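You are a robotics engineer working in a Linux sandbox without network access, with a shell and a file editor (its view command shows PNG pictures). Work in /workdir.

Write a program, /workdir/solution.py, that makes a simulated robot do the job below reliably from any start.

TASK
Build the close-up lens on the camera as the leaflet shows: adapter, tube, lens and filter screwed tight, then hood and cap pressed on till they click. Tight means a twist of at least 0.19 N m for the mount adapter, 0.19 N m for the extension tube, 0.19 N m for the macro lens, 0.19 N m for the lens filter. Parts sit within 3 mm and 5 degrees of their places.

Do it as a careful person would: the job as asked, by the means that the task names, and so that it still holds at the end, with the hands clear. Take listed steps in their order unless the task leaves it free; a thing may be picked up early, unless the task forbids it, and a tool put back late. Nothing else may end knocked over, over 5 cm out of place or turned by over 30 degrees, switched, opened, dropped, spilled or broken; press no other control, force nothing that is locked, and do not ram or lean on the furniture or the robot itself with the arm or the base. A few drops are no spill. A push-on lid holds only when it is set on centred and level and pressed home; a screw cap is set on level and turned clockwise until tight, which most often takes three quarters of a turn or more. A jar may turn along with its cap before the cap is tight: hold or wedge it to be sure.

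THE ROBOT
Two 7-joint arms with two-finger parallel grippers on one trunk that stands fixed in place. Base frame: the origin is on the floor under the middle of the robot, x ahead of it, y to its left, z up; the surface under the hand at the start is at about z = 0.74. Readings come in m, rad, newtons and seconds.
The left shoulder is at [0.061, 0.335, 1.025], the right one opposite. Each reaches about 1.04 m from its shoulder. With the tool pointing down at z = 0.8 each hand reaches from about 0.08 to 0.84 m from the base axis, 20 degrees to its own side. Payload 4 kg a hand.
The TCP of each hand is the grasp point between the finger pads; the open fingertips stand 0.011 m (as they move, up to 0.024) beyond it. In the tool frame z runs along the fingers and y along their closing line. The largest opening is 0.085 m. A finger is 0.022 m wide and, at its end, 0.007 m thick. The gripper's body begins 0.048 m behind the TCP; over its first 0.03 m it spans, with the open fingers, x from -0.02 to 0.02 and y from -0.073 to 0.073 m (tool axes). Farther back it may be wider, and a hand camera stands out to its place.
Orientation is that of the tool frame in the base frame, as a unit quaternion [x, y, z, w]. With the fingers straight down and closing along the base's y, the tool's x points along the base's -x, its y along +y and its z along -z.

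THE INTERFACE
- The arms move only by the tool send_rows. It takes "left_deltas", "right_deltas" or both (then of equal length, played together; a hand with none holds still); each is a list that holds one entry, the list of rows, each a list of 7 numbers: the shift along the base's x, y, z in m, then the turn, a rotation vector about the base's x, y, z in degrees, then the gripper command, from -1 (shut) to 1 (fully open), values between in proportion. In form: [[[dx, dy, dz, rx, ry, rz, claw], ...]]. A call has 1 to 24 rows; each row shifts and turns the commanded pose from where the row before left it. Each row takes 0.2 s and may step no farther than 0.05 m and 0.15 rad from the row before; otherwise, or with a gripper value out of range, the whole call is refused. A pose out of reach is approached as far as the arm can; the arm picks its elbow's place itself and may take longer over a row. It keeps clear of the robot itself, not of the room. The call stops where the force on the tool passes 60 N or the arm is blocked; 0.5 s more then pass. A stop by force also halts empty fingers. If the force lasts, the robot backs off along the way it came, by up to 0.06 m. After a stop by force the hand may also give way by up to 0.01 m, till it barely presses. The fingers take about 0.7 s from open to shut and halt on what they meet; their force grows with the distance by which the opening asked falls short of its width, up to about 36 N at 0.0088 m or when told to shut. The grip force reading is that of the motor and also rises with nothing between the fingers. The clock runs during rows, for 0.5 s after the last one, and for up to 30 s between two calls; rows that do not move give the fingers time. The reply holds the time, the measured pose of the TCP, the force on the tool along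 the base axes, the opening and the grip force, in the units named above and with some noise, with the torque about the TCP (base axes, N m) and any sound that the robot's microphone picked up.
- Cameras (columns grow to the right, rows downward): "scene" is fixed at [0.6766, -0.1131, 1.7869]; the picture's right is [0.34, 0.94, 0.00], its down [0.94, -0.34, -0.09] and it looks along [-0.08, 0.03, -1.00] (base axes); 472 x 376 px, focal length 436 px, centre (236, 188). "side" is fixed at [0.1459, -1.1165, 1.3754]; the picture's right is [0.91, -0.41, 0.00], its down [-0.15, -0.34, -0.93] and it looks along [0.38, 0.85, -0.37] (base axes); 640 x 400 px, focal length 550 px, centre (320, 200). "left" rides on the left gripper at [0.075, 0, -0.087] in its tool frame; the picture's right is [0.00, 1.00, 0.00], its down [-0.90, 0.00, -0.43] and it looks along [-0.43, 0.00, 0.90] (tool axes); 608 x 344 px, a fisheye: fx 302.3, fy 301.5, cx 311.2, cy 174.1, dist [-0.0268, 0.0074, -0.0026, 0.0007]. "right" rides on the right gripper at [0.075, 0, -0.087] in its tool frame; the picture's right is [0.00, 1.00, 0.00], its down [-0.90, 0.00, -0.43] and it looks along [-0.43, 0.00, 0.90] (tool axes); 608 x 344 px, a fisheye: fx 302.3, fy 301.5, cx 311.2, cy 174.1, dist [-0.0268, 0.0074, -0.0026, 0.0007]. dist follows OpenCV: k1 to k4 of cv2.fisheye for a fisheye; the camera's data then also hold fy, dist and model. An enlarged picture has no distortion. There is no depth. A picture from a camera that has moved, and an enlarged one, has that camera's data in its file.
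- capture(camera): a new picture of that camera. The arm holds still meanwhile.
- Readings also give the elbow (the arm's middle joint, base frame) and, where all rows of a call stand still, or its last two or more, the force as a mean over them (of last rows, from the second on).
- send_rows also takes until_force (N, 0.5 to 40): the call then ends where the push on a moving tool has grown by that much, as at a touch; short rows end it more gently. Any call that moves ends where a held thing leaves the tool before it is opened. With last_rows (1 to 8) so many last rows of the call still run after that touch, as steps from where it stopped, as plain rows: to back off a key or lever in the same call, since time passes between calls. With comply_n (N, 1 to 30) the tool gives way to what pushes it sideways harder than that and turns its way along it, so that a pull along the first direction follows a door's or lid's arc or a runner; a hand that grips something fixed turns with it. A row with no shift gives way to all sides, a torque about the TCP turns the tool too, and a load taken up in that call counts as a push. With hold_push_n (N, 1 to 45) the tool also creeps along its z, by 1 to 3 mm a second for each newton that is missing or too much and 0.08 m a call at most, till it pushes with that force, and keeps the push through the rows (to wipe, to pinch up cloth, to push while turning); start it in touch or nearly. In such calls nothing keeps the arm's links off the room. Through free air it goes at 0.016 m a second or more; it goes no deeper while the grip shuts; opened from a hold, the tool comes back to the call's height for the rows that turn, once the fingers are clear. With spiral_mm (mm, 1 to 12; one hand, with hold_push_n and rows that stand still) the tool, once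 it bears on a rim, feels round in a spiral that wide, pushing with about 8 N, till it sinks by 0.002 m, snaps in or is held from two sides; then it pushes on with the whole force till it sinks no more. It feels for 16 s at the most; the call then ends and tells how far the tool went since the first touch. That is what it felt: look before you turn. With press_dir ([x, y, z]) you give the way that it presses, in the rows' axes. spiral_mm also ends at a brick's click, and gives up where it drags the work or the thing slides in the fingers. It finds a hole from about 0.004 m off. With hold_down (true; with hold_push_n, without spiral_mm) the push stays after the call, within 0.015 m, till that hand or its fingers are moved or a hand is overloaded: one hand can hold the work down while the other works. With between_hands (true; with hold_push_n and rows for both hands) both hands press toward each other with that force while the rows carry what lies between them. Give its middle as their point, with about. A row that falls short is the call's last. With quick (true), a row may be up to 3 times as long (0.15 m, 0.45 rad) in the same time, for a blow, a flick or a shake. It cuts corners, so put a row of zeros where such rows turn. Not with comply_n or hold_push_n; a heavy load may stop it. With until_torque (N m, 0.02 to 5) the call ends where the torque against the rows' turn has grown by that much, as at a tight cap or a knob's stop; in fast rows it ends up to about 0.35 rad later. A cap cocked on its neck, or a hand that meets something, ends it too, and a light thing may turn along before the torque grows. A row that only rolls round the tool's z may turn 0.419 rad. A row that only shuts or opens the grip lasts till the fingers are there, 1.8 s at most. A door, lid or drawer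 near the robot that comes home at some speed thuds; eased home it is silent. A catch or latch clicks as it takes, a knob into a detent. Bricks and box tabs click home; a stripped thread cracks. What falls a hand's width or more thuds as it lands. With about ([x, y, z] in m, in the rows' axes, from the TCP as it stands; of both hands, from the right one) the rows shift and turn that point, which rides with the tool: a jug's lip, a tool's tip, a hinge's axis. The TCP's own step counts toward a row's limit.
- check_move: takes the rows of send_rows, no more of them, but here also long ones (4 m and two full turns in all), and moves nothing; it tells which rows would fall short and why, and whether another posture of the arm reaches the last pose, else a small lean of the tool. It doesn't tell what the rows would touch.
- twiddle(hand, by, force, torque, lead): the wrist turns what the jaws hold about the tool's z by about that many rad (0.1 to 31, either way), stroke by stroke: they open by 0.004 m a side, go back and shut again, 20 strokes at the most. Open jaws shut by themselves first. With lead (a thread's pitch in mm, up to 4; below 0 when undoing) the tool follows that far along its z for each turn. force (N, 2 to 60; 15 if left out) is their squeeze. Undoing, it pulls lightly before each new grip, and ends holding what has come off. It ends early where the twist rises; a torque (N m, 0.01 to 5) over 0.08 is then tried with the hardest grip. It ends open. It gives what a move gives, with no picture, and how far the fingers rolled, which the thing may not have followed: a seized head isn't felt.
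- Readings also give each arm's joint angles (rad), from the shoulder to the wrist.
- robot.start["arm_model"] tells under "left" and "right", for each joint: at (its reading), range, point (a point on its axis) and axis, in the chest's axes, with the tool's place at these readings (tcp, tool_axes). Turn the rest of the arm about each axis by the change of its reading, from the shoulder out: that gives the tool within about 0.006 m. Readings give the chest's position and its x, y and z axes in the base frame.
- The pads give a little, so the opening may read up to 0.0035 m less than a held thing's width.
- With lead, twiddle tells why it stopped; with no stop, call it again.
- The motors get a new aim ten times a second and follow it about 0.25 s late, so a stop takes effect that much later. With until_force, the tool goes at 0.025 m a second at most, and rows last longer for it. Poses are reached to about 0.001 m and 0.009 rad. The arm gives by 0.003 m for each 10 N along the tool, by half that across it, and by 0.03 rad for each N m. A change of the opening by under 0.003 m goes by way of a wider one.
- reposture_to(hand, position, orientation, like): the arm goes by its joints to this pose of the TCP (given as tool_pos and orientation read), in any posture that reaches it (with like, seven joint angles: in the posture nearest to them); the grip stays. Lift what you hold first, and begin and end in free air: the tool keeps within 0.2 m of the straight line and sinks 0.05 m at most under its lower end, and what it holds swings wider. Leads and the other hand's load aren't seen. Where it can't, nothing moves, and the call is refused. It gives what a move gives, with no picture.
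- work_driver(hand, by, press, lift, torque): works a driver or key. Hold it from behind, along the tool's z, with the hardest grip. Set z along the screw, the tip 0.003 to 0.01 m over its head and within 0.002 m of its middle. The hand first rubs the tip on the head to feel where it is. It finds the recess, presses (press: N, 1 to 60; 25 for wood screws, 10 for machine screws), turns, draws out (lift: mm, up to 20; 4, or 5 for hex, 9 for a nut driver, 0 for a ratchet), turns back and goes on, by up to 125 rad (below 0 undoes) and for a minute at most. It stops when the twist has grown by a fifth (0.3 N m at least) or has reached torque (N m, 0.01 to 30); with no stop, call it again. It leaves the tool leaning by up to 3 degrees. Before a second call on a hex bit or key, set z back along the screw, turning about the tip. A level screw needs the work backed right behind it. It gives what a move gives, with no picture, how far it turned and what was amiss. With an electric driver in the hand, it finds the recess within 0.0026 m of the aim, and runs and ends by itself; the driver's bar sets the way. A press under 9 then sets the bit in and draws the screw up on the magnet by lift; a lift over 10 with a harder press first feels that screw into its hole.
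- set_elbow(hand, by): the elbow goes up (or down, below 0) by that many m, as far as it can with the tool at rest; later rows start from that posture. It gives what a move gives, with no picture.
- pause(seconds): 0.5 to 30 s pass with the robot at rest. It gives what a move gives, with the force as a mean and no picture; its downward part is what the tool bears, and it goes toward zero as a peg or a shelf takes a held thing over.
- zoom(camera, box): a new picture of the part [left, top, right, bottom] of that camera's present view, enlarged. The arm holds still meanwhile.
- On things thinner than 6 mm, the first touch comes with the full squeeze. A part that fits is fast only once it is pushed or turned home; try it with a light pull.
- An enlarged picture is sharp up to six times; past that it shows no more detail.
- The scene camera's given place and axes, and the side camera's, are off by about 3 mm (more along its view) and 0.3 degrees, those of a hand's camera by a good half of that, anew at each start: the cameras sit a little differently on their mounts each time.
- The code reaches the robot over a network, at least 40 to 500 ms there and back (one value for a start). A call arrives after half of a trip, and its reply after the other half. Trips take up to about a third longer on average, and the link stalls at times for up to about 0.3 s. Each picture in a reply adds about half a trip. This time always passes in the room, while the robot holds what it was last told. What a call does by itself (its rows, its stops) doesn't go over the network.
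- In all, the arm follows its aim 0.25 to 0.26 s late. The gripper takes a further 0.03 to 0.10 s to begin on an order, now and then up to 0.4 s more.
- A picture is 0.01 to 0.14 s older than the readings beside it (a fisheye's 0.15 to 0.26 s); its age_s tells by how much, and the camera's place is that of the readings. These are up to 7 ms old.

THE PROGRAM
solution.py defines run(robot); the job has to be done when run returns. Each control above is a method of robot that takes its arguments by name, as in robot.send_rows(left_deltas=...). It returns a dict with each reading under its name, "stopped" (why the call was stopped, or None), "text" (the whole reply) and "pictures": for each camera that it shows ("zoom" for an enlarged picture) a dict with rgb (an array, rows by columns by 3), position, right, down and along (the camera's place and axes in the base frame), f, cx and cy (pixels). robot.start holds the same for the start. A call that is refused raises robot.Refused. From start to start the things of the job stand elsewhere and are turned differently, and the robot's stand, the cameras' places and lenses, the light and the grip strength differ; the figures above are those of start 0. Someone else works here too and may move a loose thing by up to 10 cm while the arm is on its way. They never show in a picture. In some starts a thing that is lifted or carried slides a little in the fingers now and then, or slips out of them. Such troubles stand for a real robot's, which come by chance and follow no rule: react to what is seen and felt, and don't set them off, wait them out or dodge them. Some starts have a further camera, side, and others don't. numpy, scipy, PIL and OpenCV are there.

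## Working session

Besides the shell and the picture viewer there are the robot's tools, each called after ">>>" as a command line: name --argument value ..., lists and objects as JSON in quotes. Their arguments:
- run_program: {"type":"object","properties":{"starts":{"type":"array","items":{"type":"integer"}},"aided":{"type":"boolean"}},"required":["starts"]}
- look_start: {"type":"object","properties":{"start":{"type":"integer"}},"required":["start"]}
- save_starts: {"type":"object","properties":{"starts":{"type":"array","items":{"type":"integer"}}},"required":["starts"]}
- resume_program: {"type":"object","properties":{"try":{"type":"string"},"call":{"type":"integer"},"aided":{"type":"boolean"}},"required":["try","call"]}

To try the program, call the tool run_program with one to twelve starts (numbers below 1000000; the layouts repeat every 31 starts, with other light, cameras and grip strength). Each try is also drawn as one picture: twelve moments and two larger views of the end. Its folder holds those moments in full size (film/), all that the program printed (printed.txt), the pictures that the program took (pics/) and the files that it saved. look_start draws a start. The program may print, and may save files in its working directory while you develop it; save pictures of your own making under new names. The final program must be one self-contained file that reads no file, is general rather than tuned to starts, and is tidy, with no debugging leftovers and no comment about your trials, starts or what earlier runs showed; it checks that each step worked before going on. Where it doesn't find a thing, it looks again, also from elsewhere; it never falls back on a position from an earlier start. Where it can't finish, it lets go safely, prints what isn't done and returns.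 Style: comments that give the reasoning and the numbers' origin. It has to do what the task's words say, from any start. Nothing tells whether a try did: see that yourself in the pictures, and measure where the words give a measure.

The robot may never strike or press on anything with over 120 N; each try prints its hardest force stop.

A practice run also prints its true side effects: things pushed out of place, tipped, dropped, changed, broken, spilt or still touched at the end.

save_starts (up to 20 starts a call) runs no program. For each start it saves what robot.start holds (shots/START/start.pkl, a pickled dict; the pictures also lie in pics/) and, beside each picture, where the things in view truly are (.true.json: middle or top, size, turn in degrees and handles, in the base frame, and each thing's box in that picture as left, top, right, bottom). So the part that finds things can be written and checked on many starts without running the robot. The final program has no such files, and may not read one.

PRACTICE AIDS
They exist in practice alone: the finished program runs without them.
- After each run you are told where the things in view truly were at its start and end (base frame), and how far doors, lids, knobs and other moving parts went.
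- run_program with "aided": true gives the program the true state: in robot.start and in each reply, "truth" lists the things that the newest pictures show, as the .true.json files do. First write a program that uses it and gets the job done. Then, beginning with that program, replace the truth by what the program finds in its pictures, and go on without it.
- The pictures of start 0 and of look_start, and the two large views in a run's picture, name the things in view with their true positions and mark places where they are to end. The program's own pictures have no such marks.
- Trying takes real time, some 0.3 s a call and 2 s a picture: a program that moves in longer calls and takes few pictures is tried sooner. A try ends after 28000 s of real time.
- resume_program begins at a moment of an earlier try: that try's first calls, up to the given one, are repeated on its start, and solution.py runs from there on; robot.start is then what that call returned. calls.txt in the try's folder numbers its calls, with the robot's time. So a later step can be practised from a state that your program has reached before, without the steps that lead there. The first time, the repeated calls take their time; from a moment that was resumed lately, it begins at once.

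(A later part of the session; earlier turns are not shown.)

>>> run_program --starts '[0,17,30,3,9,13,22,26,4,7,19,62]' --aided true

```text
start 0: the simulator could not run this start; take another

start 17: the simulator could not run this start; take another

start 30: the program ran to its end; ended at 2401 s after 733 calls; force stops 0; side effects: none; picture: runs/014_start30/film.png
truly, at the start (base frame, m): mount adapter middle [0.725, 0.13, 0.759], turned -38.0 degrees; extension tube middle [0.68, 0.33, 0.767], turned -175.0 degrees; macro lens middle [0.596, -0.173, 0.782], turned 66.0 degrees; lens filter middle [0.691, -0.037, 0.757], turned -108.0 degrees; lens hood middle [0.487, 0.14, 0.766], turned 93.0 degrees; hood cap middle [0.458, -0.001, 0.753], turned -178.0 degrees; studio camera middle [0.609, 0.092, 0.775], turned -90.0 degrees; lens parts board middle [0.6, 0.08, 0.761], turned -90.0 degrees
truly, at the end (base frame, m): mount adapter middle [0.596, 0.078, 0.801], turned -164.0 degrees; extension tube middle [0.596, 0.078, 0.822], turned 36.0 degrees; macro lens middle [0.596, 0.078, 0.865], turned -39.0 degrees; lens filter middle [0.596, 0.078, 0.899], turned -159.0 degrees; lens hood middle [0.596, 0.078, 0.916], turned 48.0 degrees; hood cap middle [0.454, -0.001, 0.75], turned -178.0 degrees; red t-shirt middle [0.594, -0.49, 0.774]; yellow t-shirt middle [0.585, 0.659, 0.774]
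The mount adapter is on.
The extension tube is on.
The macro lens is on.
The lens filter is on.
Setback: the lens hood has not clicked in
Setback: the lens hood has not clicked in
Setback: the lens hood has not clicked in
Setback: the lens hood has not clicked in
Setback: the lens hood has not clicked in
Setback: the lens hood has not clicked in
Setback: the lens hood has not clicked in
Setback: the lens hood has not clicked in
Setback: the lens hood has not clicked in
Setback: the lens hood has not clicked in
Setback: the lens hood has not clicked in
Setback: the lens hood has not clicked in
Setback: the lens hood has not clicked in
Setback: the lens hood has not clicked in
Stopped: too many setbacks. Not done: lens hood, hood cap

start 3: the program ran to its end; ended at 874 s after 272 calls; force stops 0; side effects: none; picture: runs/014_start3/film.png
truly, at the start (base frame, m): mount adapter middle [0.72, -0.228, 0.76], turned 134.0 degrees; extension tube middle [0.57, 0.149, 0.764], turned 56.0 degrees; macro lens middle [0.846, -0.062, 0.774], turned 14.0 degrees; lens filter middle [0.52, -0.035, 0.746], turned -58.0 degrees; lens hood middle [0.698, 0.028, 0.766], turned 173.0 degrees; hood cap middle [0.721, -0.357, 0.758], turned -68.0 degrees; studio camera middle [0.709, -0.108, 0.775], turned -90.0 degrees; lens parts board middle [0.7, -0.12, 0.761], turned -90.0 degrees
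truly, at the end (base frame, m): mount adapter middle [0.696, -0.12, 0.801], turned -177.0 degrees; extension tube middle [0.696, -0.12, 0.822], turned 175.0 degrees; macro lens middle [0.503, 0.121, 0.771], turned 105.0 degrees; lens filter middle [0.52, -0.035, 0.746], turned -58.0 degrees; lens hood middle [0.698, 0.028, 0.766], turned 173.0 degrees; hood cap middle [0.721, -0.357, 0.758], turned -68.0 degrees
The mount adapter is on.
The extension tube is on.
Setback: the extension tube is not to be seen at its place
Setback: the extension tube is not to be seen at its place
Setback: the extension tube is not to be seen at its place
Setback: the extension tube is not to be seen at its place
Setback: the extension tube is not to be seen at its place
Setback: the extension tube is not to be seen at its place
Setback: the extension tube is not to be seen at its place
Setback: the extension tube is not to be seen at its place
Setback: the extension tube is not to be seen at its place
Setback: the extension tube is not to be seen at its place
Setback: the extension tube is not to be seen at its place
Setback: the extension tube is not to be seen at its place
Setback: the extension tube is not to be seen at its place
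Setback: the extension tube is not to be seen at its place
Setback: the extension tube is not to be seen at its place
Stopped: too many setbacks. Not done: macro lens, lens filter, lens hood, hood cap

start 9: the program ran to its end; ended at 807 s after 262 calls; force stops 0; side effects: none; picture: runs/014_start9/film.png
truly, at the start (base frame, m): mount adapter middle [0.484, -0.16, 0.76], turned -104.0 degrees; extension tube middle [0.518, 0.194, 0.763], turned -130.0 degrees; macro lens middle [0.775, -0.172, 0.776], turned 96.0 degrees; lens filter middle [0.646, -0.002, 0.757], turned -179.0 degrees; lens hood middle [0.647, 0.13, 0.766], turned -12.0 degrees; hood cap middle [0.732, -0.327, 0.754], turned 99.0 degrees; studio camera middle [0.609, -0.108, 0.775], turned -90.0 degrees; lens parts board middle [0.6, -0.12, 0.761], turned -90.0 degrees
truly, at the end (base frame, m): mount adapter middle [0.407, 0.0, 0.749], turned 105.0 degrees; extension tube middle [0.518, 0.194, 0.763], turned -130.0 degrees; macro lens middle [0.775, -0.172, 0.776], turned 96.0 degrees; lens filter middle [0.646, -0.002, 0.757], turned -179.0 degrees; lens hood middle [0.647, 0.13, 0.766], turned -12.0 degrees; hood cap middle [0.732, -0.327, 0.754], turned 99.0 degrees; yellow t-shirt middle [0.585, 0.459, 0.774]
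Stopped: too many setbacks. Not done: mount adapter, extension tube, macro lens, lens filter, lens hood, hood cap

start 13: the simulator could not run this start; take another

start 22: the program ran to its end; ended at 854 s after 273 calls; force stops 0; side effects: none; picture: runs/014_start22/film.png
truly, at the start (base frame, m): mount adapter middle [0.449, -0.228, 0.749], turned 13.0 degrees; extension tube middle [0.529, 0.082, 0.767], turned -6.0 degrees; macro lens middle [0.764, -0.13, 0.774], turned -116.0 degrees; lens filter middle [0.602, -0.31, 0.757], turned -174.0 degrees; lens hood middle [0.653, 0.005, 0.766], turned -159.0 degrees; hood cap middle [0.506, -0.114, 0.758], turned -47.0 degrees; studio camera middle [0.609, -0.108, 0.775], turned -90.0 degrees; lens parts board middle [0.6, -0.12, 0.761], turned -90.0 degrees
truly, at the end (base frame, m): mount adapter middle [0.596, -0.119, 0.801], turned 22.0 degrees; extension tube middle [0.596, -0.119, 0.822], turned -36.0 degrees; macro lens middle [0.405, 0.0, 0.767], turned -180.0 degrees; lens filter middle [0.602, -0.31, 0.757], turned -174.0 degrees; lens hood middle [0.653, 0.005, 0.766], turned -159.0 degrees; hood cap middle [0.506, -0.114, 0.758], turned -47.0 degrees; yellow t-shirt middle [0.585, 0.459, 0.774]
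The mount adapter is on.
The extension tube is on.
Setback: the extension tube is not to be seen at its place
Setback: the extension tube is not to be seen at its place
Setback: the extension tube is not to be seen at its place
Setback: the extension tube is not to be seen at its place
Setback: the extension tube is not to be seen at its place
Setback: the extension tube is not to be seen at its place
Setback: the extension tube is not to be seen at its place
Setback: the extension tube is not to be seen at its place
Setback: the extension tube is not to be seen at its place
Setback: the extension tube is not to be seen at its place
Setback: the extension tube is not to be seen at its place
Setback: the extension tube is not to be seen at its place
Setback: the extension tube is not to be seen at its place
Setback: the extension tube is not to be seen at its place
Setback: the extension tube is not to be seen at its place
Stopped: too many setbacks. Not done: macro lens, lens filter, lens hood, hood cap

start 26: the simulator could not run this start; take another

start 4: the program did not end by itself; ended at 103 s after 61 calls; force stops 0; side effects: none; picture: runs/014_start4/film.png
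truly, at the start (base frame, m): mount adapter middle [0.692, -0.163, 0.76], turned 43.0 degrees; extension tube middle [0.744, 0.302, 0.767], turned -116.0 degrees; macro lens middle [0.58, -0.159, 0.782], turned -103.0 degrees; lens filter middle [0.573, 0.01, 0.757], turned 32.0 degrees; lens hood middle [0.564, 0.129, 0.766], turned -63.0 degrees; hood cap middle [0.683, 0.02, 0.758], turned 132.0 degrees; studio camera middle [0.659, 0.142, 0.775], turned -90.0 degrees; lens parts board middle [0.65, 0.13, 0.761], turned -90.0 degrees; red t-shirt middle [0.644, -0.44, 0.774]
truly, at the end (base frame, m): mount adapter middle [0.692, -0.163, 0.76], turned 43.0 degrees; extension tube middle [0.744, 0.302, 0.767], turned -116.0 degrees; macro lens middle [0.58, -0.159, 0.782], turned -103.0 degrees; lens filter middle [0.573, 0.01, 0.757], turned 32.0 degrees; lens hood middle [0.564, 0.129, 0.766], turned -63.0 degrees; hood cap middle [0.683, 0.02, 0.758], turned 132.0 degrees; red t-shirt middle [0.644, -0.44, 0.774]; close-up lens leaflet middle [0.927, 0.014, 0.873], turned -92.0 degrees; studio camera middle [0.659, 0.142, 0.775], turned -90.0 degrees

start 7: the program ran to its end; ended at 2204 s after 698 calls; force stops 0; side effects: none; picture: runs/014_start7/film.png
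truly, at the start (base frame, m): mount adapter middle [0.635, -0.075, 0.76], turned 137.0 degrees; extension tube middle [0.514, 0.173, 0.763], turned 19.0 degrees; macro lens middle [0.543, -0.039, 0.782], turned 89.0 degrees; lens filter middle [0.78, 0.033, 0.754], turned -116.0 degrees; lens hood middle [0.551, 0.057, 0.766], turned 100.0 degrees; hood cap middle [0.721, -0.142, 0.758], turned -86.0 degrees; studio camera middle [0.659, 0.042, 0.775], turned -90.0 degrees; lens parts board middle [0.65, 0.03, 0.761], turned -90.0 degrees
truly, at the end (base frame, m): mount adapter middle [0.647, 0.029, 0.801], turned 128.0 degrees; extension tube middle [0.647, 0.029, 0.822], turned -145.0 degrees; macro lens middle [0.647, 0.029, 0.865], turned 179.0 degrees; lens filter middle [0.647, 0.029, 0.899], turned 153.0 degrees; lens hood middle [0.647, 0.029, 0.916], turned -46.0 degrees; hood cap middle [0.722, -0.142, 0.758], turned -86.0 degrees; red t-shirt middle [0.644, -0.539, 0.774]; yellow t-shirt middle [0.635, 0.61, 0.774]
The mount adapter is on.
The extension tube is on.
The macro lens is on.
The lens filter is on.
Setback: the lens hood has not clicked in
Setback: the lens hood has not clicked in
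Setback: the lens hood has not clicked in
Setback: the lens hood has not clicked in
Setback: the lens hood has not clicked in
Setback: the lens hood has not clicked in
Setback: the lens hood has not clicked in
Setback: the lens hood has not clicked in
Setback: the lens hood has not clicked in
Setback: the lens hood has not clicked in
Setback: the lens hood has not clicked in
Setback: the lens hood has not clicked in
Stopped: too many setbacks. Not done: lens hood, hood cap

start 19: the simulator could not run this start; take another

start 62: the program ran to its end; ended at 864 s after 298 calls; force stops 0; side effects: none; picture: runs/014_start62/film.png
truly, at the start (base frame, m): mount adapter middle [0.541, -0.14, 0.76], turned 50.0 degrees; extension tube middle [0.654, 0.175, 0.767], turned 81.0 degrees; macro lens middle [0.669, -0.253, 0.782], turned -80.0 degrees; lens filter middle [0.573, 0.04, 0.757], turned 89.0 degrees; lens hood middle [0.758, -0.077, 0.766], turned 85.0 degrees; hood cap middle [0.75, -0.16, 0.758], turned 86.0 degrees; studio camera middle [0.659, -0.058, 0.775], turned -90.0 degrees; lens parts board middle [0.65, -0.07, 0.761], turned -90.0 degrees
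truly, at the end (base frame, m): mount adapter middle [0.646, -0.069, 0.801], turned -17.0 degrees; extension tube middle [0.454, -0.039, 0.756], turned 170.0 degrees; macro lens middle [0.669, -0.253, 0.782], turned -80.0 degrees; lens filter middle [0.573, 0.04, 0.757], turned 89.0 degrees; lens hood middle [0.758, -0.077, 0.766], turned 85.0 degrees; hood cap middle [0.75, -0.16, 0.758], turned 86.0 degrees; yellow t-shirt middle [0.635, 0.51, 0.774]
Setback: the mount adapter slipped out of the right hand
The mount adapter is on.
Setback: the extension tube slipped out of the left hand
Setback: the mount adapter is not to be seen at its place
Setback: the mount adapter is not to be seen at its place
Setback: the mount adapter is not to be seen at its place
Setback: the mount adapter is not to be seen at its place
Setback: the mount adapter is not to be seen at its place
Setback: the mount adapter is not to be seen at its place
Setback: the mount adapter is not to be seen at its place
Setback: the mount adapter is not to be seen at its place
Setback: the mount adapter is not to be seen at its place
Setback: the mount adapter is not to be seen at its place
Setback: the mount adapter is not to be seen at its place
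Setback: the mount adapter is not to be seen at its place
Setback: the mount adapter is not to be seen at its place
Stopped: too many setbacks. Not done: extension tube, macro lens, lens filter, lens hood, hood cap
```

```bash
cd /workdir; ls runs | tail -14; ls -la runs/014_start4 runs/014_start0 2>&1 | head -40; tail -5 runs/014_start4/log.txt | cut -c1-250; cat runs/014_start4/printed.txt | tail; free -g; nproc; cat /sys/fs/cgroup/memory.max
```

```text
013_start3
013_start30
014_start0
014_start13
014_start17
014_start19
014_start22
014_start26
014_start3
014_start30
014_start4
014_start62
014_start7
014_start9
runs/014_start0:
total 108
drwxr-xr-x  4 agent agent  4096 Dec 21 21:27 .
drwxr-xr-x 63 agent agent  4096 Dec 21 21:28 ..
drwxr-xr-x  2 agent agent  4096 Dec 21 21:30 .link
-rw-r--r--  1 agent agent  5564 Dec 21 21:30 log.txt
drwxr-xr-x  2 agent agent  4096 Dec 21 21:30 pics
-rw-r--r--  1 agent agent     0 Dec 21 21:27 printed.txt
-rw-r--r--  1 agent agent 83639 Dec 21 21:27 solution.py

runs/014_start4:
total 1372
drwxr-xr-x  4 agent agent    4096 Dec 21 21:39 .
drwxr-xr-x 63 agent agent    4096 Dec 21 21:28 ..
-rw-r--r--  1 agent agent    1125 Jan  1  1970 calls.txt
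drwxr-xr-x  2 agent agent    4096 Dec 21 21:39 film
-rw-r--r--  1 agent agent 1289476 Jan  1  1970 film.png
-rw-r--r--  1 agent agent    5552 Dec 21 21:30 log.txt
drwxr-xr-x  2 agent agent    4096 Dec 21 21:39 pics
-rw-r--r--  1 agent agent       0 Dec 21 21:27 printed.txt
-rw-r--r--  1 agent agent   83639 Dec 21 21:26 solution.py
  98.1       . r 7  [ 592.1  -68.5 1050.2] t0.3 F [-1.   0.4  0.7] Mz 0.04 w85.1 j [ 0.8 -0.4  1.6  1. ] 
  98.1    = go_to -> St(right c0.0 p[ 592  -68 1051] tilt0 roll116 o85)  
  98.1    > go_to  [174: St(right c0.0 p[ 614 -203 1051] tilt0 roll103 o85)]
 101.9       . r 7  [ 613.6 -203.1 1050.6] t0.2 F [ 0.1 -0.3 -0.6] Mz 0.00 w85.1 j [ 0.7 -0.5  1.6  1.2] 
 101.9    = go_to -> St(right c0.0 p[ 614 -203 1051] tilt0 roll103 o85)  
               total        used        free      shared  buff/cache   available
Mem:               3           0           3           0           0           3
Swap:              0           0           0
2cat: /sys/fs/cgroup/memory.max: No such file or directory
```

```bash
cd /workdir && grep -v go_to runs/014_start30/log.txt | grep -v " \. [lr] " | cut -c1-200 | head -190
```

```text
   8.2  > calibrate  left
  13.3   = best_fit mount [(583.1 72.2 795.0 tilt 0.0 az 0)..25] [pic1] 0.003 0.5 -> ((598.5 80.5 795.3 tilt 0.2 az 98) 0.7684)  
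  19.8   = best_fit mount [(583.1 72.2 795.0 tilt 0.0 az 0)..25] [pic2] 0.003 0.5 -> ((595.0 82.6 794.8 tilt 0.4 az -153) 0.7416)  
  26.2   = best_fit mount [(583.1 72.2 795.0 tilt 0.0 az 0)..25] [pic3] 0.003 0.5 -> ((592.8 79.1 795.1 tilt 0.2 az -77) 0.7643)  
  31.6   = best_fit mount [(583.1 72.2 795.0 tilt 0.0 az 0)..25] [pic4] 0.003 0.5 -> ((594.3 77.1 795.2 tilt 0.2 az -3) 0.7947)  
  31.6  camera_error [2.485 1.545 0.123] centre [595.657  79.782] [0.6, 0.08, 0.761]
  31.6  > calibrate  right
  46.5   = best_fit mount [(583.7 67.8 795.0 tilt 0.0 az 0)..25] [pic5] 0.003 0.5 -> ((594.4 79.2 797.2 tilt 0.2 az -12) 0.7387)  
  52.7   = best_fit mount [(583.7 67.8 795.0 tilt 0.0 az 0)..25] [pic6] 0.003 0.5 -> ((596.7 80.4 797.0 tilt 0.3 az -149) 0.7658)  
  59.0   = best_fit mount [(583.7 67.8 795.0 tilt 0.0 az 0)..25] [pic7] 0.003 0.5 -> ((597.8 78.4 796.7 tilt 0.3 az 173) 0.7791)  
  64.2   = best_fit mount [(583.7 67.8 795.0 tilt 0.0 az 0)..25] [pic8] 0.003 0.5 -> ((596.9 77.3 796.7 tilt 0.2 az 119) 0.7571)  
  64.2  camera_error [-1.503  0.825  1.905] centre [596.111  78.723] [0.6, 0.08, 0.761]
  64.2  > locate  adapter
  64.2   > survey  []
 100.6    = search  [adapter..6] [pic9..12] [ 0.3   -0.341] [0.8   0.499] 0.0005 -> {cap:((459.0 -1.1 752.2 tilt 17.0 az -180) 0.5754), filter:((691.1 -37.2 756.6 tilt 1.3 az -147) 0.6836), tube:((680
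 100.6          cap (459.0 -1.1 752.2 tilt 17.0 az -180) 0.58 TRUE [458  -1 753] tilt 15
 100.6          filter (691.1 -37.2 756.6 tilt 1.3 az -147) 0.68 TRUE [691 -37 757] tilt 0
 100.6          tube (680.6 329.5 767.9 tilt 0.3 az 113) 0.77 TRUE [680 330 767] tilt 0
 100.6          lens (596.2 -173.6 781.9 tilt 1.1 az 152) 0.82 TRUE [ 596 -173  782] tilt 0
 100.6          hood (487.7 139.9 765.2 tilt 0.1 az 108) 0.67 TRUE [487 140 766] tilt 0
 100.6          adapter (725.6 129.7 759.3 tilt 29.7 az 0) 0.60 TRUE [725 130 759] tilt 30
 100.6   > inspect  adapter (725.6 129.7 759.3 tilt 29.7 az 0)
 125.2    = search  [adapter] [pic21, pic22] [0.679 0.083] [0.773 0.177] 0.00035 -> {adapter:((725.0 129.8 758.7 tilt 30.0 az -0) 0.7779)}  
 125.2          adapter (725.0 129.8 758.7 tilt 30.0 az -0) 0.78 TRUE [725 130 759] tilt 30
 125.2    = settle adapter [(725.6 129.7 759.3 tilt 29.7 az 0)] [pic21, pic22] 0.00035 -> ((725.0 129.8 758.7 tilt 30.0 az -0) 0.7778) TRUE [725 130 759] tilt 30 
 125.2    = fit adapter (725.0 129.8 758.7 tilt 30.0 az -0) [pic21, pic22] 0.0015 3 -> ((725.0 129.8 758.8 tilt 29.9 az -0) 0.765) TRUE [725 130 759] tilt 30 
 125.2   = inspect -> (725.0 129.8 758.8 tilt 29.9 az -0) TRUE [725 130 759] tilt 30 3s
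 125.2  = locate -> (725.0 129.8 758.8 tilt 29.9 az -0) TRUE [725 130 759] tilt 30 79s
 125.2  > pick_up  adapter (725.0 129.8 758.8 tilt 29.9 az -0)
 125.2   = pickups  [left, right] adapter (725.0 129.8 758.8 tilt 29.9 az -0)  [ 0.405 -0.16 ] [] -> [52: St(left c4.2 p[730 130 780] tilt0 roll196 o74)] TRUE [725 130 759] tilt 30 4s
 156.7   > approach  St(left c4.2 p[730 130 780] tilt0 roll196 o74) adapter (725.0 129.8 758.8 tilt 29.9 az -0)
 156.7    = fit adapter (725.0 129.8 758.8 tilt 29.9 az -0) [pic23] [0.002, 0.002, 0.0003] 1 -> ((725.1 129.9 758.9 tilt 30.2 az -0) 0.8189) TRUE [725 130 759] tilt 30 
 163.0    = fit adapter (725.1 129.9 758.9 tilt 30.2 az -0) [pic24] [0.002, 0.002, 0.0003] 1 -> ((724.6 129.9 758.7 tilt 29.9 az -0) 0.8268) TRUE [725 130 759] tilt 30 
 167.2   = approach -> (724.6 129.9 758.7 tilt 29.9 az -0) TRUE [725 130 759] tilt 30 
 175.5  > deliver  left
 175.5   > measure_grip  left
 175.5    = fit adapter (726.4 129.5 824.6 tilt 29.9 az -0) [pic25] 0.002 4 -> ((726.5 128.4 824.3 tilt 29.2 az -1) 0.8699) TRUE [727 129 825] tilt 30 
 175.5   = measure_grip -> True  
 175.5   = deliveries  left adapter (-4.7 0.4 21.1 tilt 150.7 az 0) [ 0.405 -0.16 ]  -> (1.464 stack (596.1 78.7 803.5 tilt 0.0 az 0) [20: St(left c1.5 p[600  83 824] tilt29 roll54 o74)]) TRUE [727 12
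 184.7   > set_in  St(left c1.5 p[600  83 824] tilt29 roll54 o74)
 184.7    > measure_grip  left
 184.7     = fit adapter (615.8 101.9 882.4 tilt 0.3 az 99) [pic26] 0.002 4 -> ((615.1 100.6 882.6 tilt 0.3 az 90) 0.8932) TRUE [616 101 882] tilt 0 
 184.7     = best_fit adapter [(615.1 100.6 882.6 tilt 0.3 az 90)..28] [pic26] 0.003 8 -> ((615.0 100.6 882.5 tilt 0.4 az 84) 0.9119) TRUE [616 101 882] tilt 0 2s
 184.7    = measure_grip -> True  3s
 184.7    = fit mount (596.1 78.7 795.0 tilt 0.0 az 0) [pic27] [0.002, 0.002, 0.0004] 0.5 -> ((595.5 79.2 795.1 tilt 0.2 az -134) 0.3978)  
 184.7    = best_fit mount [(591.1 73.7 795.0 tilt 0.0 az 0)..9] [pic27] [0.0025, 0.0025, 0.0004] 0.5 -> ((595.5 79.2 795.1 tilt 0.2 az -134) 0.3978)  
 184.7    > set_down  St(left c1.5 p[600  83 824] tilt29 roll54 o74) (595.5 79.2 803.5 tilt 0.0 az 0)
 206.3  > locate  adapter
 206.3   > inspect  adapter (595.8 79.7 802.9 tilt 0.3 az 77)
 222.6    = search  [adapter] [pic28, pic29] [0.549 0.033] [0.643 0.127] 0.00035 -> {adapter:((596.4 80.2 803.5 tilt 0.2 az 101) 0.7625)}  4s
 222.6          adapter (596.4 80.2 803.5 tilt 0.2 az 101) 0.76 TRUE [597  80 804] tilt 0
 222.6    = settle adapter [(595.8 79.7 802.9 tilt 0.3 az 77)] [pic28, pic29] 0.00035 -> ((596.4 80.2 803.5 tilt 0.2 az 110) 0.7647) TRUE [597  80 804] tilt 0 
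 222.6    = fit adapter (596.4 80.2 803.5 tilt 0.2 az 110) [pic28, pic29] 0.0015 3 -> ((596.3 80.2 803.6 tilt 0.1 az -2) 0.7241) TRUE [597  80 804] tilt 0 
 222.6   = inspect -> (596.3 80.2 803.6 tilt 0.1 az -2) TRUE [597  80 804] tilt 0 5s
 222.6  = locate -> (596.3 80.2 803.6 tilt 0.1 az -2) TRUE [597  80 804] tilt 0 5s
 222.6  > fasten  adapter (596.3 80.2 803.6 tilt 0.1 az -2)
 222.6   > straddle  adapter (596.3 80.2 803.6 tilt 0.1 az -2)
 235.7    > approach  St(left c5.0 p[596  80 822] tilt0 roll165 o70) adapter (596.3 80.2 803.6 tilt 0.1 az -2)
 235.7     = fit adapter (596.3 80.2 803.6 tilt 0.1 az -2) [pic30] [0.002, 0.002, 0.0003] 1 -> ((596.4 80.2 803.3 tilt 0.5 az -172) 0.8095) TRUE [597  80 804] tilt 0 
 241.2     = fit adapter (596.4 80.2 803.3 tilt 0.5 az -172) [pic31] [0.002, 0.002, 0.0003] 1 -> ((596.1 80.2 803.4 tilt 0.5 az -166) 0.79) TRUE [597  80 804] tilt 0 
 245.2    = approach -> (596.1 80.2 803.4 tilt 0.5 az -166) TRUE [597  80 804] tilt 0 
 245.2   = straddle -> left TRUE [597  80 804] tilt 0 
 245.2   > screw  left adapter
 357.7   > locate  adapter
 357.7    > inspect  adapter (596.3 80.2 803.6 tilt 0.1 az -2)
 375.8     = search  [adapter] [pic32, pic33] [0.549 0.033] [0.643 0.127] 0.00035 -> {adapter:((595.4 79.6 800.5 tilt 0.1 az 132) 0.7867)}  3s
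 375.8           adapter (595.4 79.6 800.5 tilt 0.1 az 132) 0.79 TRUE [596  80 801] tilt 0
 375.8     = settle adapter [(596.3 80.2 803.6 tilt 0.1 az -2)] [pic32, pic33] 0.00035 -> ((595.4 79.6 800.5 tilt 0.1 az 125) 0.7864) TRUE [596  80 801] tilt 0 
 375.8     = fit adapter (595.4 79.6 800.5 tilt 0.1 az 132) [pic32, pic33] 0.0015 3 -> ((595.4 79.6 800.6 tilt 0.2 az -32) 0.7443) TRUE [596  80 801] tilt 0 
 375.8    = inspect -> (595.4 79.6 800.6 tilt 0.2 az -32) TRUE [596  80 801] tilt 0 5s
 375.8   = locate -> (595.4 79.6 800.6 tilt 0.2 az -32) TRUE [596  80 801] tilt 0 5s
 375.8  > locate  tube
 375.8   > inspect  tube (680.6 329.5 767.9 tilt 0.3 az 113)
 396.0    = search  [tube, lens, hood] [pic34, pic35] [0.634 0.283] [0.728 0.377] 0.00035 -> {tube:((679.6 329.9 767.5 tilt 0.1 az -12) 0.8152)}  7s
 396.0          tube (679.6 329.9 767.5 tilt 0.1 az -12) 0.82 TRUE [680 330 767] tilt 0
 396.0    = settle tube [(680.6 329.5 767.9 tilt 0.3 az 113)] [pic34, pic35] 0.00035 -> ((679.6 329.9 767.5 tilt 0.1 az -1) 0.8131) TRUE [680 330 767] tilt 0 
 396.0    = fit tube (679.6 329.9 767.5 tilt 0.1 az -12) [pic34, pic35] 0.0015 3 -> ((679.6 329.9 767.6 tilt 0.1 az -28) 0.7883) TRUE [680 330 767] tilt 0 
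 396.0   = inspect -> (679.6 329.9 767.6 tilt 0.1 az -28) TRUE [680 330 767] tilt 0 9s
 396.0  = locate -> (679.6 329.9 767.6 tilt 0.1 az -28) TRUE [680 330 767] tilt 0 9s
 396.0  > pick_up  tube (679.6 329.9 767.6 tilt 0.1 az -28)
 396.0   = pickups  [left, right] tube (679.6 329.9 767.6 tilt 0.1 az -28)  [ 0.404 -0.16 ] [] -> [24: St(left c0.5 p[680 330 779] tilt0 roll150 o68)] TRUE [680 330 767] tilt 0 
 411.8   > approach  St(left c0.5 p[680 330 779] tilt0 roll150 o68) tube (679.6 329.9 767.6 tilt 0.1 az -28)
 411.8    = fit tube (679.6 329.9 767.6 tilt 0.1 az -28) [pic36] [0.002, 0.002, 0.0003] 1 -> ((679.7 329.9 767.3 tilt 0.1 az 164) 0.8327) TRUE [680 330 767] tilt 0 
 418.1    = fit tube (679.7 329.9 767.3 tilt 0.1 az 164) [pic37] [0.002, 0.002, 0.0003] 1 -> ((679.3 329.7 767.0 tilt 0.2 az -119) 0.7525) TRUE [680 330 767] tilt 0 
 422.2   = approach -> (679.3 329.7 767.0 tilt 0.2 az -119) TRUE [680 330 767] tilt 0 
 430.3  > deliver  left
 430.3   > measure_grip  left
 430.3    = fit tube (679.0 330.6 832.5 tilt 0.2 az -89) [pic38] 0.002 4 -> ((679.2 330.8 832.9 tilt 0.3 az -135) 0.8529) TRUE [680 331 833] tilt 0 
 430.3   = measure_grip -> True  
 430.3   = deliveries  left tube (-0.4 0.3 10.8 tilt 179.3 az 127) [ 0.404 -0.16 ]  -> (0.5377 stack (595.4 79.6 824.5 tilt 0.0 az 0) [29: St(left c0.5 p[595  79 835] tilt1 roll56 o68)]) TRUE [680 331
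 439.3   > set_in  St(left c0.5 p[595  79 835] tilt1 roll56 o68)
 439.3    > measure_grip  left
 439.3     = fit tube (593.2 80.7 914.7 tilt 0.4 az 32) [pic39] 0.002 4 -> ((592.4 80.1 914.8 tilt 0.2 az 10) 0.8458) TRUE [593  80 915] tilt 0 
 439.3    = measure_grip -> True  
 439.3    = fit adapter (595.4 79.6 800.5 tilt 0.0 az 0) [pic40] [0.002, 0.002, 0.0004] 0.5 -> ((595.4 79.3 801.4 tilt 0.6 az 39) 0.8023) TRUE [596  80 801] tilt 0 
 439.3    > set_down  St(left c0.5 p[595  79 835] tilt1 roll56 o68) (595.4 79.3 824.5 tilt 0.0 az 0)
 458.0  > locate  tube
 458.0   > inspect  tube (596.6 77.3 826.8 tilt 0.3 az -162)
 474.8    = search  [tube, lens, hood] [pic41, pic42] [0.55 0.03] [0.644 0.124] 0.00035 -> {tube:((596.3 78.4 825.4 tilt 3.0 az 121) 0.7118)}  6s
 474.8          tube (596.3 78.4 825.4 tilt 3.0 az 121) 0.71 TRUE [597  78 826] tilt 3
 474.8    = settle tube [(596.6 77.3 826.8 tilt 0.3 az -162)] [pic41, pic42] 0.00035 -> ((596.3 78.4 825.4 tilt 3.0 az 122) 0.714) TRUE [597  78 826] tilt 3 
 474.8    = fit tube (596.3 78.4 825.4 tilt 3.0 az 122) [pic41, pic42] 0.0015 3 -> ((596.3 78.4 825.4 tilt 2.9 az 119) 0.6989) TRUE [597  78 826] tilt 3 
 474.8   = inspect -> (596.3 78.4 825.4 tilt 2.9 az 119) TRUE [597  78 826] tilt 3 8s
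 474.8  = locate -> (596.3 78.4 825.4 tilt 2.9 az 119) TRUE [597  78 826] tilt 3 8s
 474.8  > fasten  tube (596.3 78.4 825.4 tilt 2.9 az 119)
 474.8   > straddle  tube (596.3 78.4 825.4 tilt 2.9 az 119)
 495.2    > approach  St(left c4.9 p[596  78 841] tilt0 roll155 o64) tube (596.3 78.4 825.4 tilt 2.9 az 119)
 495.2     = fit tube (596.3 78.4 825.4 tilt 2.9 az 119) [pic43] [0.002, 0.002, 0.0003] 1 -> ((596.6 78.1 825.5 tilt 3.5 az 128) 0.7259) TRUE [597  78 826] tilt 3 
 500.7     = fit tube (596.6 78.1 825.5 tilt 3.5 az 128) [pic44] [0.002, 0.002, 0.0003] 1 -> ((596.3 78.2 825.3 tilt 3.5 az 130) 0.747) TRUE [597  78 826] tilt 3 
 504.7    = approach -> (596.3 78.2 825.3 tilt 3.5 az 130) TRUE [597  78 826] tilt 3 
 504.7   = straddle -> left TRUE [597  78 826] tilt 3 
 504.7   > screw  left tube
 620.6   > locate  tube
 620.6    > inspect  tube (596.3 78.4 825.4 tilt 2.9 az 119)
 639.8     = search  [tube, lens, hood] [pic45, pic46] [0.549 0.031] [0.643 0.125] 0.00035 -> {tube:((595.5 79.5 821.4 tilt 0.4 az -2) 0.7059)}  5s
 639.8           tube (595.5 79.5 821.4 tilt 0.4 az -2) 0.71 TRUE [596  80 822] tilt 0
 639.8     = settle tube [(596.3 78.4 825.4 tilt 2.9 az 119)] [pic45, pic46] 0.00035 -> ((595.5 79.5 821.4 tilt 0.2 az 3) 0.7029) TRUE [596  80 822] tilt 0 
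 639.8     = fit tube (595.5 79.5 821.4 tilt 0.4 az -2) [pic45, pic46] 0.0015 3 -> ((595.6 79.5 821.5 tilt 0.1 az 154) 0.6866) TRUE [596  80 822] tilt 0 
 639.8    = inspect -> (595.6 79.5 821.5 tilt 0.1 az 154) TRUE [596  80 822] tilt 0 7s
 639.8   = locate -> (595.6 79.5 821.5 tilt 0.1 az 154) TRUE [596  80 822] tilt 0 7s
 639.8  > locate  lens
 639.8   > inspect  lens (596.2 -173.6 781.9 tilt 1.1 az 152)
 673.9    = search  [lens, hood] [pic47, pic48] [ 0.549 -0.221] [ 0.643 -0.127] 0.00035 -> {lens:((596.1 -174.5 782.6 tilt 0.1 az 75) 0.9048)}  5s
 673.9          lens (596.1 -174.5 782.6 tilt 0.1 az 75) 0.90 TRUE [ 596 -173  782] tilt 0
 673.9    = settle lens [(596.2 -173.6 781.9 tilt 1.1 az 152)] [pic47, pic48] 0.00035 -> ((596.1 -174.5 782.7 tilt 0.2 az 74) 0.9045) TRUE [ 596 -173  782] tilt 0 
 673.9    = fit lens (596.1 -174.5 782.6 tilt 0.1 az 75) [pic47, pic48] 0.0015 3 -> ((596.1 -174.4 782.7 tilt 0.1 az 106) 0.9045) TRUE [ 596 -173  782] tilt 0 
 673.9   = inspect -> (596.1 -174.4 782.7 tilt 0.1 az 106) TRUE [ 596 -173  782] tilt 0 7s
 673.9  = locate -> (596.1 -174.4 782.7 tilt 0.1 az 106) TRUE [ 596 -173  782] tilt 0 7s
 673.9  > pick_up  lens (596.1 -174.4 782.7 tilt 0.1 az 106)
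 673.9   = pickups  [left, right] lens (596.1 -174.4 782.7 tilt 0.1 az 106)  [ 0.405 -0.16 ] [] -> [49: St(right c1.4 p[ 596 -173  796] tilt7 roll87 o72)] TRUE [ 596 -173  782] tilt 0 
 692.4   > approach  St(right c1.4 p[ 596 -173  796] tilt7 roll87 o72) lens (596.1 -174.4 782.7 tilt 0.1 az 106)
 692.4    = fit lens (596.1 -174.4 782.7 tilt 0.1 az 106) [pic49] [0.002, 0.002, 0.0003] 1 -> ((596.1 -174.4 782.5 tilt 0.2 az 158) 0.8795) TRUE [ 596 -173  782] tilt 0 
 698.8    = fit lens (596.1 -174.4 782.5 tilt 0.2 az 158) [pic50] [0.002, 0.002, 0.0003] 1 -> ((596.2 -174.6 782.2 tilt 0.2 az -161) 0.7913) TRUE [ 596 -173  782] tilt 0 
 702.9   = approach -> (596.2 -174.6 782.2 tilt 0.2 az -161) TRUE [ 596 -173  782] tilt 0 
 711.1  > deliver  right
 711.1   > measure_grip  right
 711.1    = fit lens (596.8 -173.8 847.6 tilt 0.1 az 52) [pic51] 0.002 4 -> ((596.1 -173.7 848.0 tilt 0.5 az -47) 0.7621) TRUE [ 596 -172  848] tilt 0 
 711.1   = measure_grip -> True  
 711.1   = deliveries  right lens (-2.4 -0.3 11.7 tilt 173.3 az -0) [ 0.405 -0.16 ]  -> (0.3357 stack (595.6 79.5 867.5 tilt 0.0 az 0) [22: St(right c0.3 p[597  79 879] tilt7 roll221 o72)]) TRUE [ 596
 719.2   > set_in  St(right c0.3 p[597  79 879] tilt7 roll221 o72)
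 719.2    > measure_grip  right
 719.2     = fit lens (589.1 81.4 954.9 tilt 0.3 az 125) [pic52] 0.002 4 -> ((589.9 80.1 954.5 tilt 0.1 az -93) 0.7445) TRUE [590  81 955] tilt 0 
 719.2     = best_fit lens [(589.9 80.1 954.5 tilt 0.1 az -93)..28] [pic52] 0.003 8 -> ((589.7 80.1 954.2 tilt 0.1 az -128) 0.7503) TRUE [590  81 955] tilt 0 3s
 719.2    = measure_grip -> True  3s
 719.2    = fit tube (595.6 79.5 821.5 tilt 0.0 az 0) [pic53] [0.002, 0.002, 0.0004] 0.5 -> ((596.0 78.8 821.1 tilt 0.2 az 128) 0.7578) TRUE [596  80 822] tilt 0 
 719.2    > set_down  St(right c0.3 p[597  79 879] tilt7 roll221 o72) (596.0 78.8 867.5 tilt 0.0 az 0)
 741.8  > locate  lens
 741.8   > inspect  lens (595.5 79.4 867.5 tilt 0.1 az -128)
 766.1    = search  [lens, hood] [pic54, pic55] [0.548 0.032] [0.642 0.126] 0.00035 -> {lens:((600.2 75.4 867.7 tilt 15.2 az 129) 0.5538)}  4s
 766.1          lens (600.2 75.4 867.7 tilt 15.2 az 129) 0.55 TRUE [596  80 868] tilt 0
 766.1    = settle lens [(595.5 79.4 867.5 tilt 0.1 az -128)] [pic54, pic55] 0.00035 -> ((595.8 80.3 868.1 tilt 0.2 az -178) 0.8607) TRUE [596  80 868] tilt 0 
 766.1    = fit lens (595.8 80.3 868.1 tilt 0.2 az -178) [pic54, pic55] 0.0015 3 -> ((595.9 80.4 868.1 tilt 0.2 az -173) 0.8457) TRUE [596  80 868] tilt 0 
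 766.1   = inspect -> (595.9 80.4 868.1 tilt 0.2 az -173) TRUE [596  80 868] tilt 0 6s
 766.1  = locate -> (595.9 80.4 868.1 tilt 0.2 az -173) TRUE [596  80 868] tilt 0 6s
 766.1  > fasten  lens (595.9 80.4 868.1 tilt 0.2 az -173)
 766.1   > straddle  lens (595.9 80.4 868.1 tilt 0.2 az -173)
 780.6    > approach  St(left c5.0 p[596  80 898] tilt0 roll165 o68) lens (595.9 80.4 868.1 tilt 0.2 az -173)
 780.6     = fit lens (595.9 80.4 868.1 tilt 0.2 az -173) [pic56] [0.002, 0.002, 0.0003] 1 -> ((595.9 80.2 867.7 tilt 0.4 az 160) 0.7977) TRUE [596  80 868] tilt 0 
 785.9     = fit lens (595.9 80.2 867.7 tilt 0.4 az 160) [pic57] [0.002, 0.002, 0.0003] 1 -> ((595.5 80.4 867.6 tilt 0.5 az -128) 0.8063) TRUE [596  80 868] tilt 0 
 790.0    = approach -> (595.5 80.4 867.6 tilt 0.5 az -128) TRUE [596  80 868] tilt 0 
 790.0   = straddle -> left TRUE [596  80 868] tilt 0 
 790.0   > screw  left lens
 913.9   > locate  lens
 913.9    > inspect  lens (595.9 80.4 868.1 tilt 0.2 az -173)
 930.7     = search  [lens, hood] [pic58, pic59] [0.549 0.033] [0.643 0.127] 0.00035 -> {lens:((595.5 79.4 865.0 tilt 0.3 az 89) 0.812)}  4s
 930.7           lens (595.5 79.4 865.0 tilt 0.3 az 89) 0.81 TRUE [596  80 865] tilt 0
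 930.7     = settle lens [(595.9 80.4 868.1 tilt 0.2 az -173)] [pic58, pic59] 0.00035 -> ((595.6 79.5 865.1 tilt 0.2 az 141) 0.8098) TRUE [596  80 865] tilt 0 
 930.7     = fit lens (595.5 79.4 865.0 tilt 0.3 az 89) [pic58, pic59] 0.0015 3 -> ((595.5 79.6 865.1 tilt 0.0 az -149) 0.7865) TRUE [596  80 865] tilt 0 
 930.7    = inspect -> (595.5 79.6 865.1 tilt 0.0 az -149) TRUE [596  80 865] tilt 0 6s
 930.7   = locate -> (595.5 79.6 865.1 tilt 0.0 az -149) TRUE [596  80 865] tilt 0 6s
 930.7  > locate  filter
 930.7   > inspect  filter (691.1 -37.2 756.6 tilt 1.3 az -147)
 962.8    = search  [filter] [pic60, pic61] [ 0.644 -0.084] [0.738 0.01 ] 0.00035 -> {filter:((691.1 -38.3 756.9 tilt 0.3 az -180) 0.853)}  
 962.8          filter (691.1 -38.3 756.9 tilt 0.3 az -180) 0.85 TRUE [691 -37 757] tilt 0
 962.8    = settle filter [(691.1 -37.2 756.6 tilt 1.3 az -147)] [pic60, pic61] 0.00035 -> ((691.1 -38.3 756.9 tilt 0.4 az 160) 0.8514) TRUE [691 -37 757] tilt 0 
 962.8    = fit filter (691.1 -38.3 756.9 tilt 0.3 az -180) [pic60, pic61] 0.0015 3 -> ((691.1 -38.3 756.9 tilt 0.3 az -162) 0.8199) TRUE [691 -37 757] tilt 0 
 962.8   = inspect -> (691.1 -38.3 756.9 tilt 0.3 az -162) TRUE [691 -37 757] tilt 0 3s
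 962.8  = locate -> (691.1 -38.3 756.9 tilt 0.3 az -162) TRUE [691 -37 757] tilt 0 3s
 962.8  > pick_up  filter (691.1 -38.3 756.9 tilt 0.3 az -162)
 962.8   = pickups  [left, right] filter (691.1 -38.3 756.9 tilt 0.3 az -162)  [ 0.405 -0.16 ] [] -> [56: St(right c3.5 p[691 -41 778] tilt7 roll109 o70)] TRUE [691 -37 757] tilt 0 2s
 975.3   > approach  St(right c3.5 p[691 -41 778] tilt7 roll109 o70) filter (691.1 -38.3 756.9 tilt 0.3 az -162)
 975.3    = fit filter (691.1 -38.3 756.9 tilt 0.3 az -162) [pic62] [0.002, 0.002, 0.0003] 1 -> ((691.2 -38.4 757.5 tilt 0.1 az -105) 0.8827) TRUE [691 -37 757] tilt 0 
 981.6    = fit filter (691.2 -38.4 757.5 tilt 0.1 az -105) [pic63] [0.002, 0.002, 0.0003] 1 -> ((691.0 -38.5 757.6 tilt 0.4 az -102) 0.9224) TRUE [691 -37 757] tilt 0 
 981.6   = approach -> (691.0 -38.5 757.6 tilt 0.4 az -102) TRUE [691 -37 757] tilt 0 
 991.5  > deliver  right
 991.5   > measure_grip  right
 991.5    = fit filter (691.3 -37.6 824.6 tilt 0.4 az -102) [pic64] 0.002 4 -> ((691.4 -37.3 824.4 tilt 0.7 az -102) 0.8991) TRUE [691 -36 824] tilt 0 
 991.5   = measure_grip -> True  
 991.5   = deliveries  right filter (-0.3 0.3 20.9 tilt 173.4 az 1) [ 0.405 -0.16 ]  -> (0.8713 stack (595.5 79.6 900.5 tilt 0.0 az 0) [17: St(right c0.9 p[594  79 921] tilt7 roll177 o70)]) TRUE [691 
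 998.6   > set_in  St(right c0.9 p[594  79 921] tilt7 roll177 o70)
```

```bash
cd /workdir && for d in runs/014_*; do echo $d $(stat -c %y $d/solution.py | cut -c12-19) $(stat -c %y $d/log.txt | cut -c12-19) $(stat -c %y $d/film 2>/dev/null| cut -c12-19) $(tail -1 $d/log.txt | cut -c1-60) $(du -sh $d | cut -f1) $(ls -la $d/data.pkl 2>/dev/null | awk '{print $5}'); done; df -h /workdir | tail -1; dmesg 2>/dev/null | tail -5
```

```text
runs/014_start0 21:27:42 21:30:52 98.0 = go_to -> St(right c0.0 p[ 615 -403 1051] tilt0 r 9.5M
runs/014_start13 21:26:58 21:29:59 86.0 = go_to -> St(right c0.0 p[ 564 -354 1051] tilt0 r 9.5M
runs/014_start17 21:26:57 21:30:19 102.5 = go_to -> St(right c0.0 p[ 614 -354 1051] tilt0 r 9.4M
runs/014_start19 21:27:43 21:30:44 84.7 = go_to -> St(right c0.0 p[ 564 -252 1051] tilt0 r 9.8M
runs/014_start22 21:28:29 22:09:09 22:09:51 854.4 . r 3 [ 350.2 -450.1 1079.2] t0.3 F [-0.2 -0.5 83M 40782591
runs/014_start26 21:27:45 21:30:45 93.8 = go_to -> St(right c0.0 p[ 615 -203 1051] tilt0 r 9.5M
runs/014_start3 21:27:39 22:08:25 22:09:07 874.1 . r 21 [ 349.4 -450.3 1080.3] t0.2 F [0.6 0.8 0. 83M 40848789
runs/014_start30 21:26:57 23:02:44 23:04:50 2401.1 . l 14 [ 346.8 446.8 1081.6] t0.3 F [0.5 0.1 0. 111M 55421677
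runs/014_start4 21:26:58 21:30:16 21:39:27 101.9 = go_to -> St(right c0.0 p[ 614 -203 1051] tilt0 r 13M
runs/014_start62 21:28:36 22:09:17 22:10:13 863.7 . l 19 [ 349.1 448.8 1079.1] t0.0 F [-0.3 0.1 91M 45432763
runs/014_start7 21:28:36 22:58:46 23:00:40 2204.3 . l 16 [ 352. 449.4 1080.6] t0.2 F [ 0. 0.3 116M 58720727
runs/014_start9 21:28:35 22:03:19 22:04:11 806.5 . r 18 [ 350.5 -449.5 1080.2] t0.1 F [-0.1 0. 50M 23398678
/dev/vda        252G  2.9G   79G   4% /
```

```bash
cd /workdir && awk '/> fasten  hood/{c++} c==1' runs/014_start30/log.txt | cut -c1-230 | head -90
```

```text
1300.0  > fasten  hood (595.5 79.5 915.7 tilt 0.2 az 107)
1300.0   > straddle  hood (595.5 79.5 915.7 tilt 0.2 az 107)
1300.0    > go_to  [36: St(left c4.9 p[596  80 929] tilt0 roll155 o68)] 0.04
1311.7       . l 21  [595.3  79.6 968.8] t0.3 F [-0.3  0.1  0.1] Mz -0.02 w68.3 j [ 0.8 -0.3  1.4  0.3] 
1311.7    = go_to -> St(left c4.9 p[596  80 929] tilt0 roll155 o68)  
1311.7    > approach  St(left c4.9 p[596  80 929] tilt0 roll155 o68) hood (595.5 79.5 915.7 tilt 0.2 az 107)
1311.7     = fit hood (595.5 79.5 915.7 tilt 0.2 az 107) [pic82] [0.002, 0.002, 0.0003] 1 -> ((595.5 79.8 915.4 tilt 0.1 az -105) 0.8696) TRUE [596  80 916] tilt 0 
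1317.1       . l 7 {'until_force': 5} [596.   81.7 929.1] t0.3 F [-0.4 -0.4 -0.3] Mz 0.00 w68.3 j [ 0.8 -0.3  1.3  0.3] 
1317.1     = fit hood (595.5 79.8 915.4 tilt 0.1 az -105) [pic83] [0.002, 0.002, 0.0003] 1 -> ((595.3 79.6 915.6 tilt 0.2 az -161) 0.8383) TRUE [596  80 916] tilt 0 
1321.1       . l 3 {'until_force': 5} [595.2  80.5 929.2] t0.4 F [-0.7  0.1 -0.9] Mz 0.01 w68.3 j [ 0.8 -0.3  1.3  0.3] 
1321.1    = approach -> (595.3 79.6 915.6 tilt 0.2 az -161) TRUE [596  80 916] tilt 0 
1321.1   = straddle -> left TRUE [596  80 916] tilt 0 
1321.1   > press  left hood
1323.8      . l 1  [595.2  80.5 929.3] t0.4 F [-0.3  0.1 -0.1] Mz 0.00 w53.9 j [ 0.8 -0.3  1.3  0.3] 
1326.6      . l 6 {'hold_push_n': 16} [595.5  80.2 929.1] t0.6 F [-3.9  3.1 17.9] Mz -0.05 w53.9 j [ 0.8 -0.3  1.3  0.3] 
1328.9      . l 4  [595.5  80.2 929.1] t0.6 F [-3.7  2.8 15.7] Mz -0.05 w53.9 j [ 0.8 -0.3  1.3  0.3] 
1331.4      . l 4  [595.5  80.2 929.2] t0.5 F [-3.1  2.7 13.6] Mz -0.05 w53.9 j [ 0.8 -0.3  1.3  0.3] 
1333.8      . l 4  [595.4  80.2 929.2] t0.6 F [-3.   1.8 13.5] Mz -0.04 w53.9 j [ 0.8 -0.3  1.3  0.3] 
1336.2      . l 4  [595.4  80.2 929.2] t0.6 F [-1.5  1.2 13.6] Mz -0.07 w53.9 j [ 0.8 -0.3  1.3  0.3] 
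1338.5      . l 4  [595.2  80.2 929.2] t0.8 F [0.1 0.3 9.6] Mz -0.07 w53.9 j [ 0.8 -0.3  1.3  0.3] 
1340.9      . l 4  [595.5  80.1 929.2] t0.6 F [-2.2  0.2 10.8] Mz -0.03 w53.9 j [ 0.8 -0.3  1.3  0.3] 
1343.3      . l 4  [595.5  80.1 929.2] t0.6 F [-1.9  1.2  9.9] Mz -0.01 w53.9 j [ 0.8 -0.3  1.3  0.3] 
1345.7      . l 4  [595.5  80.2 929.2] t0.6 F [-1.5  0.5  7.2] Mz 0.02 w53.9 j [ 0.8 -0.3  1.3  0.3] 
1348.1      . l 4  [595.5  80.2 929.2] t0.6 F [-1.1  0.4  6.8] Mz 0.00 w53.9 j [ 0.8 -0.3  1.3  0.3] 
1350.5      . l 4  [595.5  80.2 929.2] t0.6 F [-0.8 -0.5  6.9] Mz -0.01 w53.9 j [ 0.8 -0.3  1.3  0.3] 
1352.9      . l 4  [595.2  80.2 929.2] t0.7 F [ 0.9 -0.2  5.3] Mz -0.05 w53.9 j [ 0.8 -0.3  1.3  0.3] 
1355.2      . l 4  [595.1  80.3 929.3] t0.7 F [ 1.7 -0.8  2.6] Mz -0.02 w53.9 j [ 0.8 -0.3  1.3  0.3] 
1357.7      . l 4  [595.2  80.1 929.3] t0.6 F [0.4 0.6 4.4] Mz 0.01 w53.9 j [ 0.8 -0.3  1.3  0.3] 
1360.0      . l 4  [595.2  80.1 929.3] t0.6 F [1.1 0.4 2.4] Mz -0.03 w53.9 j [ 0.8 -0.3  1.3  0.3] 
1360.0   ! press Setback('the lens hood has not clicked in')
1362.0     . l 1  [594.2  79.6 927. ] t0.6 F [ 1.1  1.1 -0.7] Mz -0.02 w68.0 j [ 0.8 -0.3  1.3  0.3] 
1362.0  ! fasten Setback('the lens hood has not clicked in')
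1362.0  > recover 
1362.0  > locate  hood
1362.0   > inspect  hood (595.5 79.5 915.7 tilt 0.2 az 107)
1362.0    > go_to  [180: St(left c0.0 p[ 596   80 1040] tilt0 roll101 o85)]
1367.0       . l 9  [ 596.    81.4 1040.9] t0.5 F [0.2 0.4 0.4] Mz 0.02 w84.8 j [ 0.8 -0.5  1.6  1.2] 
1367.0    = go_to -> St(left c0.0 p[ 596   80 1040] tilt0 roll101 o85)  
1367.0    > go_to  [180: St(left c0.6 p[ 596   80 1040] tilt0 roll281 o85)]
1376.3       . l 24  [ 597.    79.  1040.7] t0.3 F [-0.7  0.   0.2] Mz 0.01 w84.8 j [ 0.7  0.1  1.6 -1.6] 
1378.6       . l 3  [ 597.4   79.3 1041.1] t0.3 F [0.4 0.3 0.3] Mz -0.02 w84.8 j [ 0.7  0.1  1.6 -1.7] 
1378.6    = go_to -> St(left c0.6 p[ 596   80 1040] tilt0 roll281 o85)  
1378.6    = search  [hood] [pic84, pic85] [0.549 0.033] [0.643 0.127] 0.00035 -> {}  
1378.6    = settle hood [(595.5 79.5 915.7 tilt 0.2 az 107)] [pic84, pic85] 0.00035 -> ((595.8 79.4 915.6 tilt 0.2 az 47) 0.8011) TRUE [596  80 916] tilt 0 
1378.6    = fit hood (595.8 79.4 915.6 tilt 0.2 az 47) [pic84, pic85] 0.0015 3 -> ((595.8 79.4 915.6 tilt 0.3 az 47) 0.7647) TRUE [596  80 916] tilt 0 
1378.6   = inspect -> (595.8 79.4 915.6 tilt 0.3 az 47) TRUE [596  80 916] tilt 0 3s
1378.6  = locate -> (595.8 79.4 915.6 tilt 0.3 az 47) TRUE [596  80 916] tilt 0 3s
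```

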